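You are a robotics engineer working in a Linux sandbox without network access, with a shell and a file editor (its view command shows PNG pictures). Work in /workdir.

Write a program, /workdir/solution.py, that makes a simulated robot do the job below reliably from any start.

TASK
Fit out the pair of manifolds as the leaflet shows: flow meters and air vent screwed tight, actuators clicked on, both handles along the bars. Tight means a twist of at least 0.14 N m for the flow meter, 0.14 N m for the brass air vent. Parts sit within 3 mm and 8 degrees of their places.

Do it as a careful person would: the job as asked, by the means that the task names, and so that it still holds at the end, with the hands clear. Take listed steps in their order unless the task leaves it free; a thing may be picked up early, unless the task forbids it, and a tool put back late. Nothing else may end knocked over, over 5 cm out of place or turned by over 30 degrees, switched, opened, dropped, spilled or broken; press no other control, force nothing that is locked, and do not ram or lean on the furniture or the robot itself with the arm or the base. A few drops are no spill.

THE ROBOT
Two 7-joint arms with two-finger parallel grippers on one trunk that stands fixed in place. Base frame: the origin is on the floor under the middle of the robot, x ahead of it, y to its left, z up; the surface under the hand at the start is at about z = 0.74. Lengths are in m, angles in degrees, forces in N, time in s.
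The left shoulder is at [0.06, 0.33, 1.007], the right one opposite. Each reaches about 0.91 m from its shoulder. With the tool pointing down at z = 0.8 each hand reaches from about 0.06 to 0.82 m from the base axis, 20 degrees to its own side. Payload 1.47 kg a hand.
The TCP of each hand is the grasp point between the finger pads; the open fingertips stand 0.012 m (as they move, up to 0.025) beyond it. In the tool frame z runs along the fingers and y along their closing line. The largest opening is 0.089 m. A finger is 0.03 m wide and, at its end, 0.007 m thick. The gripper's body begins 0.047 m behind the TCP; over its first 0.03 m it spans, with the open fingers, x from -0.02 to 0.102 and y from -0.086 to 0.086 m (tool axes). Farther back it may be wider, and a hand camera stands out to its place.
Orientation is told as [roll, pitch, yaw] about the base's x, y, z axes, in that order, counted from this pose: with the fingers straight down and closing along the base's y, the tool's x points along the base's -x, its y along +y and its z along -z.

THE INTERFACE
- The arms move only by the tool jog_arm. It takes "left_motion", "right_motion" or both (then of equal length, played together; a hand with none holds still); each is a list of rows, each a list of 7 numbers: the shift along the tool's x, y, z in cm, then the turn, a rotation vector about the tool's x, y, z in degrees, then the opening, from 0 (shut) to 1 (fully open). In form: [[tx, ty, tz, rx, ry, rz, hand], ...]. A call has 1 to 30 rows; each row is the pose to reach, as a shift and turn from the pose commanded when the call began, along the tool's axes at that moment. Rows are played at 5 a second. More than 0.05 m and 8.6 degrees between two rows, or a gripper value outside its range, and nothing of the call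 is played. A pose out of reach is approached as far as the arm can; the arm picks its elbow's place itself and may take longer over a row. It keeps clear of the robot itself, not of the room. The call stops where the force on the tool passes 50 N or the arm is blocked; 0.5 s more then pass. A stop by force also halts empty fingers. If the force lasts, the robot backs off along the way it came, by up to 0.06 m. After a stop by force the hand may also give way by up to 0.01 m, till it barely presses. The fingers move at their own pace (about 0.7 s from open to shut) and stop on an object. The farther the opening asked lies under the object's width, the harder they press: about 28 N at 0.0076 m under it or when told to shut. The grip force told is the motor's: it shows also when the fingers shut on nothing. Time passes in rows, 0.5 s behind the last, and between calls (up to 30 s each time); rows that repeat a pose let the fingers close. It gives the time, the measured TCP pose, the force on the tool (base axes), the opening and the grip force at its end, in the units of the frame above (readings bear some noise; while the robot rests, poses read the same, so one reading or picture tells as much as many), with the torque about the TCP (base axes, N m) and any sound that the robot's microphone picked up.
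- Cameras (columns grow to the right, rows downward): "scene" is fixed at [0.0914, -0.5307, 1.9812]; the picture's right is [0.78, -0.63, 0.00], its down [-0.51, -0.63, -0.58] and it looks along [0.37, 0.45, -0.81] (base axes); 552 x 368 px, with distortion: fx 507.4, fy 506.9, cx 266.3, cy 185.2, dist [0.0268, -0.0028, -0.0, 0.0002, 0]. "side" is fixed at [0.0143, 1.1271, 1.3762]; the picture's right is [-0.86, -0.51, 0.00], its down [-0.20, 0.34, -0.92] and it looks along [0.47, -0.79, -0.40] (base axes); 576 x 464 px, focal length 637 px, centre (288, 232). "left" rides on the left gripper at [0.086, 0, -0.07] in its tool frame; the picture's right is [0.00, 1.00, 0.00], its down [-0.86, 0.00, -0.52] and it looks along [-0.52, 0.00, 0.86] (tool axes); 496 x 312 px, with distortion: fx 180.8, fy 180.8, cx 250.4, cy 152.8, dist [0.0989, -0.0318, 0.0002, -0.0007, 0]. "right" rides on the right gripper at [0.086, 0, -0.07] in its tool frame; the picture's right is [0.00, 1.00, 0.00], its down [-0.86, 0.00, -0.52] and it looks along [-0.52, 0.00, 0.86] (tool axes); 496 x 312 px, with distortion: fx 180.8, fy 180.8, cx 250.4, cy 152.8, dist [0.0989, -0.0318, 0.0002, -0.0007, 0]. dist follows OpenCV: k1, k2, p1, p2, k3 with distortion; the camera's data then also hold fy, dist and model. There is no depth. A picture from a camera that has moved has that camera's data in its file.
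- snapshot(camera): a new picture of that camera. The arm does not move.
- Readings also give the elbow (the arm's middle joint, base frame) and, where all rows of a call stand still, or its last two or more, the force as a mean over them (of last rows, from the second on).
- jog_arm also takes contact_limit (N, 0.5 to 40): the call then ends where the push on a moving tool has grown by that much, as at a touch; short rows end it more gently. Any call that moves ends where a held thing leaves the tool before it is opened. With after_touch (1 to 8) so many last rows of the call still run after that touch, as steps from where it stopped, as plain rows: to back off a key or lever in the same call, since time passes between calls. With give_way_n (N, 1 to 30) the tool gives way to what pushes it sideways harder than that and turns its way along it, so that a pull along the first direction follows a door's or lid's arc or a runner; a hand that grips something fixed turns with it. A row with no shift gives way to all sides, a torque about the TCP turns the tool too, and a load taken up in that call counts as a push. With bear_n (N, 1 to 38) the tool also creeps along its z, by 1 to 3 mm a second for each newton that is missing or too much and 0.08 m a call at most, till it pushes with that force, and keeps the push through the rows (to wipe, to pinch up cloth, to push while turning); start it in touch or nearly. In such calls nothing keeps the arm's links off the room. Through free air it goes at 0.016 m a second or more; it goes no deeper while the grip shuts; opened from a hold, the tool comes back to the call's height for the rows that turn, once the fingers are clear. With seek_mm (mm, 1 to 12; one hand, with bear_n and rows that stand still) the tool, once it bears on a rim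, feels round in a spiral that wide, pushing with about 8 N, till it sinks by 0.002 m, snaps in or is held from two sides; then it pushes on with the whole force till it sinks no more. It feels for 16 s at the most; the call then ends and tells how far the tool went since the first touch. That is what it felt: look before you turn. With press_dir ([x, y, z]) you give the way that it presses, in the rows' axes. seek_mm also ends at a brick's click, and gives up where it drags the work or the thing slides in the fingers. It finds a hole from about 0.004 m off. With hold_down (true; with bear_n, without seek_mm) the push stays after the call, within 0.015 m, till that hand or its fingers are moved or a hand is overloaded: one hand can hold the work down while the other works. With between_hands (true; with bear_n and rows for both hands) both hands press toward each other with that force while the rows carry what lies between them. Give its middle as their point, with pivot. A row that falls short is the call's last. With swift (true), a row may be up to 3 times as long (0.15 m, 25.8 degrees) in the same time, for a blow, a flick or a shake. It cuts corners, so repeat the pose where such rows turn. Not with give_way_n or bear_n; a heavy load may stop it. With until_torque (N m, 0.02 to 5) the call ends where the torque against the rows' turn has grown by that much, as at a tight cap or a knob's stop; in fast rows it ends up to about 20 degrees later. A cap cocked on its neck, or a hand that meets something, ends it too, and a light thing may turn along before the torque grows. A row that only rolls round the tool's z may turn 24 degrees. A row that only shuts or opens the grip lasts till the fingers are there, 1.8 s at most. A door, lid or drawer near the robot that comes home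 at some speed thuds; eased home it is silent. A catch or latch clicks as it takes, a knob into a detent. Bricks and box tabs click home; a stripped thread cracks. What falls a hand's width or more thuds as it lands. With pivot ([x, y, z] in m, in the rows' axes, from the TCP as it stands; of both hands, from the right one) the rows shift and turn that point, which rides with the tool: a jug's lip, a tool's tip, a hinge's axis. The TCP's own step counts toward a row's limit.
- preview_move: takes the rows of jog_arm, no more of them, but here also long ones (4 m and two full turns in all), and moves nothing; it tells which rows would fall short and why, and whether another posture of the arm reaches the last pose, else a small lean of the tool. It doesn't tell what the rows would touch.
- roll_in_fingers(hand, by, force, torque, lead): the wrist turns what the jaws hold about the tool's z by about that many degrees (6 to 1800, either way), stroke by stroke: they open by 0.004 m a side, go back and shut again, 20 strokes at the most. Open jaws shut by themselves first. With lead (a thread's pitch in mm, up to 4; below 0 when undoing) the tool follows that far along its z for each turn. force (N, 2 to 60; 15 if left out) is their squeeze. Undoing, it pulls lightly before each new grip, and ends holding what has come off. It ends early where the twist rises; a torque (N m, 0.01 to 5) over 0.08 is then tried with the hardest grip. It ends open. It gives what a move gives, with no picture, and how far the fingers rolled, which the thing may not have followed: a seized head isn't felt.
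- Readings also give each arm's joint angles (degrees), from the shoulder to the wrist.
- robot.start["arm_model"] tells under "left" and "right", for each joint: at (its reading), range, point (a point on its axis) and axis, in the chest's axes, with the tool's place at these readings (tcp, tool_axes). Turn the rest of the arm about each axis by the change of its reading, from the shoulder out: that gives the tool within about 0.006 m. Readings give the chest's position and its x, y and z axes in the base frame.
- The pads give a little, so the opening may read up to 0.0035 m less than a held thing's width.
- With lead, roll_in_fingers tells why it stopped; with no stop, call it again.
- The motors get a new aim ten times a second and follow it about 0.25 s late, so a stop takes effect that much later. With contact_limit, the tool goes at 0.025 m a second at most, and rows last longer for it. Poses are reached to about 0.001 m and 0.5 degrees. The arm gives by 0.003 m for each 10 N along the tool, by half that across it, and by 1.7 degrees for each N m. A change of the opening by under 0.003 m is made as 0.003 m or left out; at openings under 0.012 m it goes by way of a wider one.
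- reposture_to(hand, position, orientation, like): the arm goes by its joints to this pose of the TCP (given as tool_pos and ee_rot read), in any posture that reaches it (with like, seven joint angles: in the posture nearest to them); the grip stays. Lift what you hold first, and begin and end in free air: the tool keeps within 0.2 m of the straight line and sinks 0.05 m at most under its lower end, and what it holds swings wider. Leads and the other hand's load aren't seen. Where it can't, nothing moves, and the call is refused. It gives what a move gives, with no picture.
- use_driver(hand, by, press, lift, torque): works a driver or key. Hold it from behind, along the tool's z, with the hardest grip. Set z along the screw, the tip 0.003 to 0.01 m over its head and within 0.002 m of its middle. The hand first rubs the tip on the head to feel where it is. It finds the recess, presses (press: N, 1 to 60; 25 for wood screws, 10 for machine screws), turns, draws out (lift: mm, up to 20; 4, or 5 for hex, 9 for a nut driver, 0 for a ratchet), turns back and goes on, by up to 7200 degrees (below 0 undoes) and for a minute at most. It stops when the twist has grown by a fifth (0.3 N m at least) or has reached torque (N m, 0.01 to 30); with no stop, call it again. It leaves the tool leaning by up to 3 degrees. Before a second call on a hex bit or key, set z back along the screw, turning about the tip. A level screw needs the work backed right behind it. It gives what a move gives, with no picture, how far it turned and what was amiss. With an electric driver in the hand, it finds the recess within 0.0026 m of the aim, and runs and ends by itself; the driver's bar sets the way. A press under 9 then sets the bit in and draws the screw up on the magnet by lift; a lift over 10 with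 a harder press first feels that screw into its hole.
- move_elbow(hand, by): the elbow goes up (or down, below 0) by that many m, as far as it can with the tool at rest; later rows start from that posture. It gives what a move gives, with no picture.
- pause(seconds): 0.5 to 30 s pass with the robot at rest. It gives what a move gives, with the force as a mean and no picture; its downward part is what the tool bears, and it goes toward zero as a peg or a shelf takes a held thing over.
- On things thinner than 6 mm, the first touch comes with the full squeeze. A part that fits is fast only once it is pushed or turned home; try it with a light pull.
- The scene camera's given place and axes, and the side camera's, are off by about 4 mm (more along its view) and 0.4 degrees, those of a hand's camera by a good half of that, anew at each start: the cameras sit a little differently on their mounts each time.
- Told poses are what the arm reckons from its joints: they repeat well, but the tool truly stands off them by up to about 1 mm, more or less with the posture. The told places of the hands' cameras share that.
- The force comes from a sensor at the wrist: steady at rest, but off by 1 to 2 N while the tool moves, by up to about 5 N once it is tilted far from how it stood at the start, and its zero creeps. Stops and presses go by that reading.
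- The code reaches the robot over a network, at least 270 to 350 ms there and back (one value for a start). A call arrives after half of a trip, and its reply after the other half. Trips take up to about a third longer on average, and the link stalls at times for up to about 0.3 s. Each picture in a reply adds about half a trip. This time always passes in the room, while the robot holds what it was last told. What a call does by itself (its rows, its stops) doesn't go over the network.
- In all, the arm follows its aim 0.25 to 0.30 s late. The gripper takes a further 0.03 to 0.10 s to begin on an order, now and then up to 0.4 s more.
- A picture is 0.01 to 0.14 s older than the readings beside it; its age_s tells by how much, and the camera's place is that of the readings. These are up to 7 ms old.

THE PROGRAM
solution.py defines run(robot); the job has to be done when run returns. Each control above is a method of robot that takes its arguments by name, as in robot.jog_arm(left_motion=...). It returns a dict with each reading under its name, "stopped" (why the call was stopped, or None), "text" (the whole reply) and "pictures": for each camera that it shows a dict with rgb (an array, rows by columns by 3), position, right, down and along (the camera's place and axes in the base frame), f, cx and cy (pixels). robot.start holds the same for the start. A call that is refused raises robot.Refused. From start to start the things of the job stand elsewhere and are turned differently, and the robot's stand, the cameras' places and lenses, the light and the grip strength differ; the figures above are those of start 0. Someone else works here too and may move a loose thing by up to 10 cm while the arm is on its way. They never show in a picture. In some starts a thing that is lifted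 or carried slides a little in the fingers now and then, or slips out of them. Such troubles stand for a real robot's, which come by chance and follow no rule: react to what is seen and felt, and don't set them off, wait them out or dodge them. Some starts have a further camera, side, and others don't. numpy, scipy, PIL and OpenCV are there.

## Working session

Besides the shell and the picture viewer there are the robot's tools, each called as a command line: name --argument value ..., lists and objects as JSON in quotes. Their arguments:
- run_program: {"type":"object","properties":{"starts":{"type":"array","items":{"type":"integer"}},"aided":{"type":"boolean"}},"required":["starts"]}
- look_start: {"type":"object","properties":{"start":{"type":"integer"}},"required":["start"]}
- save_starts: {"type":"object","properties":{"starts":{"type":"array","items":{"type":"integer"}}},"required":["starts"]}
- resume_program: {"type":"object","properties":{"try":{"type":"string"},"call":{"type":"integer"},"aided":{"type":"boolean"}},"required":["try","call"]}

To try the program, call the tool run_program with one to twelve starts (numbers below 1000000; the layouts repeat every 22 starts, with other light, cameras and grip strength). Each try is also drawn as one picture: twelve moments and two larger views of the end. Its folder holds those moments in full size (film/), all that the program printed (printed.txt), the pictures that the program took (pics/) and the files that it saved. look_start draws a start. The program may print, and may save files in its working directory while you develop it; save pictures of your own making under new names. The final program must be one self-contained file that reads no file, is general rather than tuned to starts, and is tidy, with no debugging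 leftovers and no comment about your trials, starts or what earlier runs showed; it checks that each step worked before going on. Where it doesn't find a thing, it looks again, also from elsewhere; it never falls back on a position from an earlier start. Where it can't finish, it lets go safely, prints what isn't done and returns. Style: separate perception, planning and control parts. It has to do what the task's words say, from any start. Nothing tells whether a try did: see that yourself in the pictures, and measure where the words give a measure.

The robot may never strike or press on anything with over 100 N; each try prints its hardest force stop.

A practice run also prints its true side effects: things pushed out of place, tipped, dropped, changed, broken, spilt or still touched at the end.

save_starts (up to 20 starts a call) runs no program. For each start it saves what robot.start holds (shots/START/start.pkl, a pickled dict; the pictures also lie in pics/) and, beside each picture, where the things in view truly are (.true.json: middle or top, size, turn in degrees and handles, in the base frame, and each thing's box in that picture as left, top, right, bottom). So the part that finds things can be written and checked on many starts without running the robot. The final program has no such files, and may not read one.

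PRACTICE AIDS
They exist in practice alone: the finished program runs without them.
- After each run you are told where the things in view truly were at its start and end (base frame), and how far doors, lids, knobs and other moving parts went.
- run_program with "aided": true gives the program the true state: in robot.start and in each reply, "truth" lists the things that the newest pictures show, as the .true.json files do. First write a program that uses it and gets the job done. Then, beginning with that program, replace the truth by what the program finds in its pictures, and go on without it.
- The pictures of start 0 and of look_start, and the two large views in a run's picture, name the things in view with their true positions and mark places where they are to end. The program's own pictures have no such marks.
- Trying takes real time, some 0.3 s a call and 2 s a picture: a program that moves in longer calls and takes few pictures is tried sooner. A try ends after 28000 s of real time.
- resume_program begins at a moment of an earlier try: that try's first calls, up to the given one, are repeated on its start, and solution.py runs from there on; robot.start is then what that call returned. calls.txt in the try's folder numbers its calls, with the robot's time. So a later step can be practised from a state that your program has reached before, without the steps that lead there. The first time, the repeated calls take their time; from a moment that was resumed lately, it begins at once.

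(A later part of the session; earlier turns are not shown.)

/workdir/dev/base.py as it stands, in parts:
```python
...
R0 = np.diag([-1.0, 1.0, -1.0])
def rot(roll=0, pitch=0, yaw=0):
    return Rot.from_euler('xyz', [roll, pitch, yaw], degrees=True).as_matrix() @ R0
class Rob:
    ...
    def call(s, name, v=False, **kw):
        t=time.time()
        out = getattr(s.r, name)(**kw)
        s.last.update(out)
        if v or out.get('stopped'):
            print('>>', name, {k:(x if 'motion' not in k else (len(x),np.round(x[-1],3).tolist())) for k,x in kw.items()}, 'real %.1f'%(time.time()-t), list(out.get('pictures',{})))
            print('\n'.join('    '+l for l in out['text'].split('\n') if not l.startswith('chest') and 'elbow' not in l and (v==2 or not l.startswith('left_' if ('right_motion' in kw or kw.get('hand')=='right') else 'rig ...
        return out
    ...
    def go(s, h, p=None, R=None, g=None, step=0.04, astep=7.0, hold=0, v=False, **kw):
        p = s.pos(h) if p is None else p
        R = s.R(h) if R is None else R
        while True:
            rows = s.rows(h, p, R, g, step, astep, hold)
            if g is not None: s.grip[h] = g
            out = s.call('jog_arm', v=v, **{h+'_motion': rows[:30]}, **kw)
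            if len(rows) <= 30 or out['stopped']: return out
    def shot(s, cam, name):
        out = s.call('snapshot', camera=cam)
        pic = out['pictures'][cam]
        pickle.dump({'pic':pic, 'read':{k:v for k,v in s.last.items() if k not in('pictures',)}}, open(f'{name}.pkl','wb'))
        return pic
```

```bash
cd /workdir; cat >> dev/base.py <<'E'
def leanR(az, lean, flip=True):
    """fingers lean away along azimuth az; camera on the far side when flip"""
    return Rot.from_euler('z', az, degrees=True).as_matrix() @ Rot.from_euler('y', -lean, degrees=True).as_matrix() @ rot(0,0,180 if flip else 0)
def eul(R):
    return [float(x) for x in Rot.from_matrix(R @ R0.T).as_euler('xyz', degrees=True)]
E
cat > dev/e2.py <<'E'
def run(robot):
    b = Rob(robot)
    side = robot.start['pictures']['side']
    print(side['position'], side['along'])
    for h,y in (('left',0.4),('right',-0.35)):
        b.call('reposture_to', v=1, hand=h, position=[0.45,y,1.05], orientation=[0,0,180], like=[0,0,0,105,0,75,0])
    p = side['position'] + side['along']*0.62 + np.array([0,0,-0.06])
    az = np.degrees(np.arctan2(side['along'][1], side['along'][0]))
    print(p, az)
    b.go('left', p, rot(0,0,180), v=1)
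    b.go('left', p, rot(0,0,az+180), v=1)
    for g in (1,0.6,0.36,0.0):
        b.go('left', g=g, hold=4, v=1)
        b.shot('side', f'gA{g}'); b.shot('left', f'hA{g}')
    b.go('left', p, rot(0,0,az+270), v=1)
    for g in (0,0.36,1):
        b.go('left', g=g, hold=4, v=1)
        b.shot('side', f'gB{g}')
    b.go('left', [0.45,0.45,1.05], rot(0,0,180), v=1)
    k=0
    for (x,y,z,az,lean) in [(0.6,-0.1,0.95,20,10),(0.68,-0.1,0.93,20,20),(0.70,0.0,0.92,25,25),(0.70,0.1,0.92,30,35),(0.60,0.0,0.90,25,20),(0.55,-0.28,0.88,0,10),(0.68,-0.28,0.86,0,10)]:
        b.go('right',[x,y,z],leanR(az,lean),v=1)
        b.shot('right',f'm{k}'); k+=1
        if k==4: b.shot('side','sd'); b.shot('scene','sc')
    b.go('right',[0.55,-0.3,1.0],leanR(0,0))
    b.go('right',[0.55,-0.3,1.0],leanR(-90,0))
    b.go('right',[0.55,-0.3,1.0],leanR(-180,0),v=1)
    k=0
    for z,x in ((0.93,0.80),(1.0,0.83),(1.07,0.86)):
      for y in (-0.13,0.0,0.1):
        b.go('right',[x-0.01,y,z+0.03],leanR(10,45,False),v=1,g=1)
        b.shot('right',f'l{k}'); k+=1
E
cat dev/base.py dev/e2.py > solution.py
```

```text
(no output)
```

run_program --starts '[0]'

```text
start 0: the program ran to its end; ended at 92 s after 61 calls; force stops 0; side effects: none; picture: runs/005_start0/film.png
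truly, at the start (base frame, m): red lock ring middle [0.703, 0.276, 0.747], turned -96.0 degrees; red lock ring middle [0.731, 0.348, 0.747], turned -91.0 degrees; red lock ring middle [0.781, 0.209, 0.747], turned -95.0 degrees; red lock ring middle [0.906, 0.318, 0.747], turned -67.0 degrees; red thermometer middle [0.667, -0.339, 0.764], turned -96.0 degrees; red butterfly handle middle [0.542, 0.448, 0.752], turned -39.0 degrees; blue thermometer middle [0.674, -0.269, 0.764], turned -96.0 degrees; blue butterfly handle middle [0.724, 0.44, 0.752], turned 9.0 degrees; flow meter middle [0.54, -0.254, 0.785], turned -96.0 degrees; valve actuator middle [0.471, 0.195, 0.766], turned -103.0 degrees; flow meter middle [0.605, -0.261, 0.785], turned -81.0 degrees; valve actuator middle [0.561, 0.33, 0.766], turned -62.0 degrees; flow meter middle [0.532, -0.324, 0.785], turned -66.0 degrees; valve actuator middle [0.633, 0.261, 0.766], turned -73.0 degrees; flow meter middle [0.597, -0.331, 0.785], turned -51.0 degrees; valve actuator middle [0.668, 0.368, 0.766], turned -113.0 degrees
truly, at the end (base frame, m): red lock ring middle [0.703, 0.276, 0.747], turned -96.0 degrees; red lock ring middle [0.731, 0.348, 0.747], turned -91.0 degrees; red lock ring middle [0.781, 0.209, 0.747], turned -95.0 degrees; red lock ring middle [0.906, 0.318, 0.747], turned -67.0 degrees; red thermometer middle [0.667, -0.339, 0.764], turned -96.0 degrees; red butterfly handle middle [0.542, 0.448, 0.752], turned -39.0 degrees; blue thermometer middle [0.674, -0.269, 0.764], turned -96.0 degrees; blue butterfly handle middle [0.724, 0.44, 0.752], turned 9.0 degrees; flow meter middle [0.54, -0.254, 0.785], turned -96.0 degrees; valve actuator middle [0.471, 0.195, 0.766], turned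 -103.0 degrees; flow meter middle [0.605, -0.261, 0.785], turned -81.0 degrees; valve actuator middle [0.561, 0.33, 0.766], turned -62.0 degrees; flow meter middle [0.532, -0.324, 0.785], turned -66.0 degrees; valve actuator middle [0.633, 0.261, 0.766], turned -73.0 degrees; flow meter middle [0.597, -0.331, 0.785], turned -51.0 degrees; valve actuator middle [0.668, 0.368, 0.766], turned -113.0 degrees

    right_opening: 0.0887
    right_grasp_force: 0.1
    right_joint angles: [55.7, 77.1, -93.5, 51.4, 87.7, 56.0, 172.0]
    right joints allow a turn about the tool's z of: [0.0, -340.0]
>> jog_arm {'right_motion': (3, [-1.331, 9.821, 1.175, 0.0, -0.0, 0.0, 1.0])} real 0.7 []
    time: 83.8
    right_tool_pos: [0.8182, 0.0198, 1.0293]
    right_ee_rot: [0.2, -45.1, 10.3]
    right_ft_force: [0.4, 0.1, -0.3]
    right_wrist_torque: [0.0, 0.01, 0.02]
    right_opening: 0.0887
    right_grasp_force: 0.1
    right_joint angles: [54.4, 77.3, -93.4, 47.0, 86.5, 56.1, 175.1]
    right hand out of reach, approached as far as the arm can: row 1 (row 1: joint 7 at its end (1 is at the shoulder); short by 0.015 m and 0.0 degrees)
    right joints allow a turn about the tool's z of: [0.0, -350.0]
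>> jog_arm {'right_motion': (5, [-5.326, -15.291, -4.725, 0.412, 0.1, 0.212, 1.0])} real 1.3 []
    time: 87.1
    right_tool_pos: [0.8505, -0.129, 1.1009]
    right_ee_rot: [-0.1, -45.0, 10.1]
    right_ft_force: [0.3, -0.3, -0.4]
    right_wrist_torque: [0.03, -0.01, 0.03]
    right_opening: 0.0887
    right_grasp_force: 0.1
    right_joint angles: [44.1, 68.5, -91.3, 48.7, 87.7, 61.9, 161.3]
    right joints allow a turn about the tool's z of: [10.0, -330.0]
>> jog_arm {'right_motion': (4, [-1.501, 12.712, 1.606, -0.029, 0.0, 0.071, 1.0])} real 0.9 []
    time: 89.2
    right_tool_pos: [0.8491, -0.0582, 1.0992]
    right_ee_rot: [-0.1, -45.0, 10.1]
    right_ft_force: [0.2, 0.2, -0.1]
    right_wrist_torque: [-0.03, 0.01, 0.0]
    right_opening: 0.0887
    right_grasp_force: 0.0
    right_joint angles: [37.7, 70.3, -90.7, 30.0, 83.4, 62.4, 175.8]
    right hand out of reach, approached as far as the arm can: row 3 (row 3: joint 7 at its end (1 is at the shoulder); short by 0.026 m and 0.0 degrees)
    right joints allow a turn about the tool's z of: [0.0, -360.0]
>> jog_arm {'right_motion': (4, [-2.081, 15.562, 1.941, -0.029, 0.0, 0.071, 1.0])} real 1.0 []
    time: 91.5
    right_tool_pos: [0.8481, -0.0556, 1.0992]
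    right_ee_rot: [-0.1, -45.0, 10.0]
    right_ft_force: [0.4, -0.2, -0.1]
    right_wrist_torque: [0.01, 0.02, 0.03]
    right_opening: 0.0887
    right_grasp_force: 0.0
    right_joint angles: [38.0, 70.3, -90.7, 30.1, 83.2, 62.3, 176.1]
    right hand out of reach, approached as far as the arm can: row 1 (row 1: joint 7 at its end (1 is at the shoulder); short by 0.035 m and 0.0 degrees)
    right joints allow a turn about the tool's z of: [0.0, -350.0]
```

```bash
cd /workdir; R=runs/005_start0; grep -E ">>|joint ang|reach|tool_pos|opening" $R/printed.txt | cut -c1-170 | head -120; python3 dev/mont.py v/a.png $R/gA{1,0.6,0.36,0.0}.pkl $R/gB{0,1}.pkl -c 3 -s 1.3 --crop 60 0 520 400; python3 dev/mont.py v/b.png $R/m{0,1,2,3,4,5}.pkl;  python3 dev/mont.py v/c.png $R/l{0,1,2,3,4,6}.pkl -r; python3 dev/mont.py v/d.png $R/s{c,d}.pkl $R/hA{0.6,0.0}.pkl -s 1.6
```

```text
>> reposture_to {'hand': 'left', 'position': [0.45, 0.4, 1.05], 'orientation': [0, 0, 180], 'like': [0, 0, 0, 105, 0, 75, 0]} real 1.9 []
    left_tool_pos: [0.4505, 0.4002, 1.0497]
    left_opening: 0.0887
    left_joint angles: [-9.2, -15.9, -0.7, 119.7, -0.4, 76.4, -9.8]
>> reposture_to {'hand': 'right', 'position': [0.45, -0.35, 1.05], 'orientation': [0, 0, 180], 'like': [0, 0, 0, 105, 0, 75, 0]} real 2.1 []
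    right_tool_pos: [0.45, -0.3505, 1.0504]
    right_opening: 0.0887
    right_joint angles: [-0.5, -17.4, -2.2, 121.0, -0.6, 76.2, -2.2]
>> jog_arm {'left_motion': (7, [-14.723, -23.699, -1.886, -0.2, 0.2, -0.1, 1.0])} real 1.8 []
    left_tool_pos: [0.3033, 0.6362, 1.069]
    left_opening: 0.0887
    left_joint angles: [-21.2, -19.2, -25.4, 117.5, -8.2, 80.1, -44.0]
>> jog_arm {'left_motion': (9, [0.035, -0.098, -0.1, 0.0, 0.0, 59.333, 1.0])} real 1.4 []
    left_tool_pos: [0.3042, 0.6375, 1.0703]
    left_opening: 0.0887
    left_joint angles: [-11.5, -20.5, -33.3, 116.7, -11.0, 80.9, -100.3]
>> jog_arm {'left_motion': (5, [0.0, 0.0, 0.0, 0.0, 0.0, 0.0, 1.0])} real 1.4 []
    left_tool_pos: [0.3028, 0.6375, 1.0703]
    left_opening: 0.0887
    left_joint angles: [-11.6, -20.7, -33.3, 116.9, -11.1, 81.0, -100.4]
>> jog_arm {'left_motion': (5, [0.0, 0.0, 0.0, 0.0, 0.0, 0.0, 0.6])} real 1.1 []
    left_tool_pos: [0.3028, 0.6375, 1.0703]
    left_opening: 0.0529
    left_joint angles: [-11.6, -20.7, -33.3, 116.9, -11.1, 81.0, -100.4]
>> jog_arm {'left_motion': (5, [0.0, 0.0, 0.0, 0.0, 0.0, 0.0, 0.36])} real 1.1 []
    left_tool_pos: [0.3028, 0.6375, 1.0703]
    left_opening: 0.032
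    left_joint angles: [-11.6, -20.7, -33.3, 116.9, -11.1, 81.0, -100.4]
>> jog_arm {'left_motion': (5, [0.0, 0.0, 0.0, 0.0, 0.0, 0.0, 0.0])} real 1.1 []
    left_tool_pos: [0.3028, 0.6375, 1.0703]
    left_opening: 0.0
    left_joint angles: [-11.6, -20.7, -33.3, 116.9, -11.1, 81.0, -100.4]
>> jog_arm {'left_motion': (13, [0.072, -0.057, 0.03, 0.235, -0.079, -89.567, 0.0])} real 2.0 []
    left_tool_pos: [0.3042, 0.6375, 1.0696]
    left_opening: 0.0
    left_joint angles: [-25.6, -18.3, -22.0, 117.2, -6.7, 79.9, -15.0]
>> jog_arm {'left_motion': (5, [0.0, 0.0, 0.0, 0.0, 0.0, 0.0, 0.0])} real 1.0 []
    left_tool_pos: [0.3041, 0.6375, 1.0696]
    left_opening: 0.0
    left_joint angles: [-25.5, -18.3, -22.0, 117.2, -6.7, 79.9, -15.2]
>> jog_arm {'left_motion': (5, [0.0, 0.0, 0.0, 0.0, 0.0, 0.0, 0.36])} real 1.0 []
    left_tool_pos: [0.3041, 0.6375, 1.0697]
    left_opening: 0.032
    left_joint angles: [-25.5, -18.3, -22.0, 117.2, -6.7, 79.9, -15.2]
>> jog_arm {'left_motion': (5, [0.0, 0.0, 0.0, 0.0, 0.0, 0.0, 1.0])} real 1.2 []
    left_tool_pos: [0.3041, 0.6376, 1.0696]
    left_opening: 0.0887
    left_joint angles: [-25.5, -18.3, -22.0, 117.2, -6.7, 79.9, -15.2]
>> jog_arm {'left_motion': (6, [3.17, 23.549, 2.007, 0.071, -0.124, 30.2, 1.0])} real 1.4 []
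    left_tool_pos: [0.4503, 0.4515, 1.0502]
    left_opening: 0.0887
    left_joint angles: [-10.2, -13.9, -6.3, 117.8, -1.4, 75.9, -15.9]
>> jog_arm {'right_motion': (8, [14.955, -25.01, 10.082, 1.78, 9.7, -19.945, 1.0])} real 1.3 []
    right_tool_pos: [0.6003, -0.0996, 0.9494]
    right_opening: 0.0887
    right_joint angles: [13.4, 16.5, 11.1, 102.1, -4.6, 52.0, 6.3]
>> jog_arm {'right_motion': (3, [7.041, 2.756, 3.18, -0.074, 10.2, -0.106, 1.0])} real 1.1 []
    right_tool_pos: [0.679, -0.1001, 0.9295]
    right_opening: 0.0887
    right_joint angles: [12.3, 25.6, 9.5, 96.3, -6.6, 38.6, 4.6]
>> jog_arm {'right_motion': (3, [4.751, -8.688, 2.73, 1.91, 5.097, -4.623, 1.0])} real 1.0 []
    right_tool_pos: [0.7002, 0.0004, 0.9198]
    right_opening: 0.0887
    right_joint angles: [20.0, 35.6, 9.6, 84.7, -10.6, 35.4, 8.8]
>> jog_arm {'right_motion': (3, [3.821, -9.025, 1.776, 2.353, 9.99, -4.258, 1.0])} real 0.9 []
    right_tool_pos: [0.7008, 0.0988, 0.9209]
    right_opening: 0.0887
    right_joint angles: [28.6, 42.0, 7.2, 79.1, -15.5, 24.8, 14.7]
>> jog_arm {'right_motion': (4, [-12.391, 3.551, -6.119, -2.17, -14.995, 4.346, 1.0])} real 1.1 []
    right_tool_pos: [0.5999, 0.0002, 0.8999]
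    right_opening: 0.0887
    right_joint angles: [23.5, 22.7, 9.2, 106.0, -10.9, 31.8, 14.7]
>> jog_arm {'right_motion': (8, [-16.038, 23.286, -3.811, -6.542, -10.136, 24.163, 1.0])} real 1.6 []
    right_tool_pos: [0.5497, -0.2794, 0.8805]
    right_opening: 0.0887
    right_joint angles: [6.4, 4.6, -0.3, 129.7, -1.3, 35.8, 7.1]
>> jog_arm {'right_motion': (4, [12.484, 0.082, 4.259, -0.3, 0.1, -0.0, 1.0])} real 1.3 []
    right_tool_pos: [0.6805, -0.2805, 0.8595]
    right_opening: 0.0887
    right_joint angles: [5.6, 28.8, -0.8, 99.0, -1.4, 42.4, 5.8]
>> jog_arm {'right_motion': (13, [-0.03, -0.05, 0.14, -0.079, 0.236, 90.0, 1.0])} real 2.5 []
    right_tool_pos: [0.55, -0.3001, 1.0001]
    right_opening: 0.0887
    right_joint angles: [77.6, 44.8, -98.3, 104.9, 44.5, 85.2, 151.3]
>> jog_arm {'right_motion': (8, [-23.97, 17.045, 4.04, -3.871, -44.872, -9.614, 1.0])} real 1.6 []
    right_tool_pos: [0.7897, -0.1302, 0.9595]
    right_opening: 0.0887
    right_joint angles: [64.3, 61.5, -72.1, 85.2, 85.9, 37.4, 141.7]
>> jog_arm {'right_motion': (4, [-1.676, 12.81, 1.617, 0.171, -0.2, 0.071, 1.0])} real 0.9 []
    right_tool_pos: [0.791, -0.0006, 0.9606]
    right_opening: 0.0887
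    right_joint angles: [65.9, 70.9, -75.1, 69.2, 76.6, 39.3, 165.7]
>> jog_arm {'right_motion': (3, [-1.109, 9.936, 1.128, -0.471, 0.1, -0.071, 1.0])} real 1.1 []
    right_tool_pos: [0.79, 0.0572, 0.9601]
    right_opening: 0.0887
    right_joint angles: [64.0, 83.7, -92.7, 57.2, 89.4, 50.8, 175.4]
    right hand out of reach, approached as far as the arm can: row 2 (row 2: joint 7 at its end (1 is at the shoulder); short by 0.01 m and 0.0 degrees)
>> jog_arm {'right_motion': (6, [-4.733, -18.957, -5.152, 0.0, -0.0, 0.0, 1.0])} real 1.2 []
    right_tool_pos: [0.8205, -0.1306, 1.0299]
    right_opening: 0.0887
    right_joint angles: [58.5, 72.4, -91.3, 71.8, 94.4, 56.0, 150.2]
>> jog_arm {'right_motion': (4, [-1.557, 12.871, 1.571, 0.029, 0.1, -0.071, 1.0])} real 1.0 []
    right_tool_pos: [0.8196, 0.0002, 1.0289]
    right_opening: 0.0887
    right_joint angles: [55.7, 77.1, -93.5, 51.4, 87.7, 56.0, 172.0]
>> jog_arm {'right_motion': (3, [-1.331, 9.821, 1.175, 0.0, -0.0, 0.0, 1.0])} real 0.7 []
    right_tool_pos: [0.8182, 0.0198, 1.0293]
    right_opening: 0.0887
    right_joint angles: [54.4, 77.3, -93.4, 47.0, 86.5, 56.1, 175.1]
    right hand out of reach, approached as far as the arm can: row 1 (row 1: joint 7 at its end (1 is at the shoulder); short by 0.015 m and 0.0 degrees)
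>> jog_arm {'right_motion': (5, [-5.326, -15.291, -4.725, 0.412, 0.1, 0.212, 1.0])} real 1.3 []
    right_tool_pos: [0.8505, -0.129, 1.1009]
    right_opening: 0.0887
    right_joint angles: [44.1, 68.5, -91.3, 48.7, 87.7, 61.9, 161.3]
>> jog_arm {'right_motion': (4, [-1.501, 12.712, 1.606, -0.029, 0.0, 0.071, 1.0])} real 0.9 []
    right_tool_pos: [0.8491, -0.0582, 1.0992]
    right_opening: 0.0887
    right_joint angles: [37.7, 70.3, -90.7, 30.0, 83.4, 62.4, 175.8]
    right hand out of reach, approached as far as the arm can: row 3 (row 3: joint 7 at its end (1 is at the shoulder); short by 0.026 m and 0.0 degrees)
>> jog_arm {'right_motion': (4, [-2.081, 15.562, 1.941, -0.029, 0.0, 0.071, 1.0])} real 1.0 []
```

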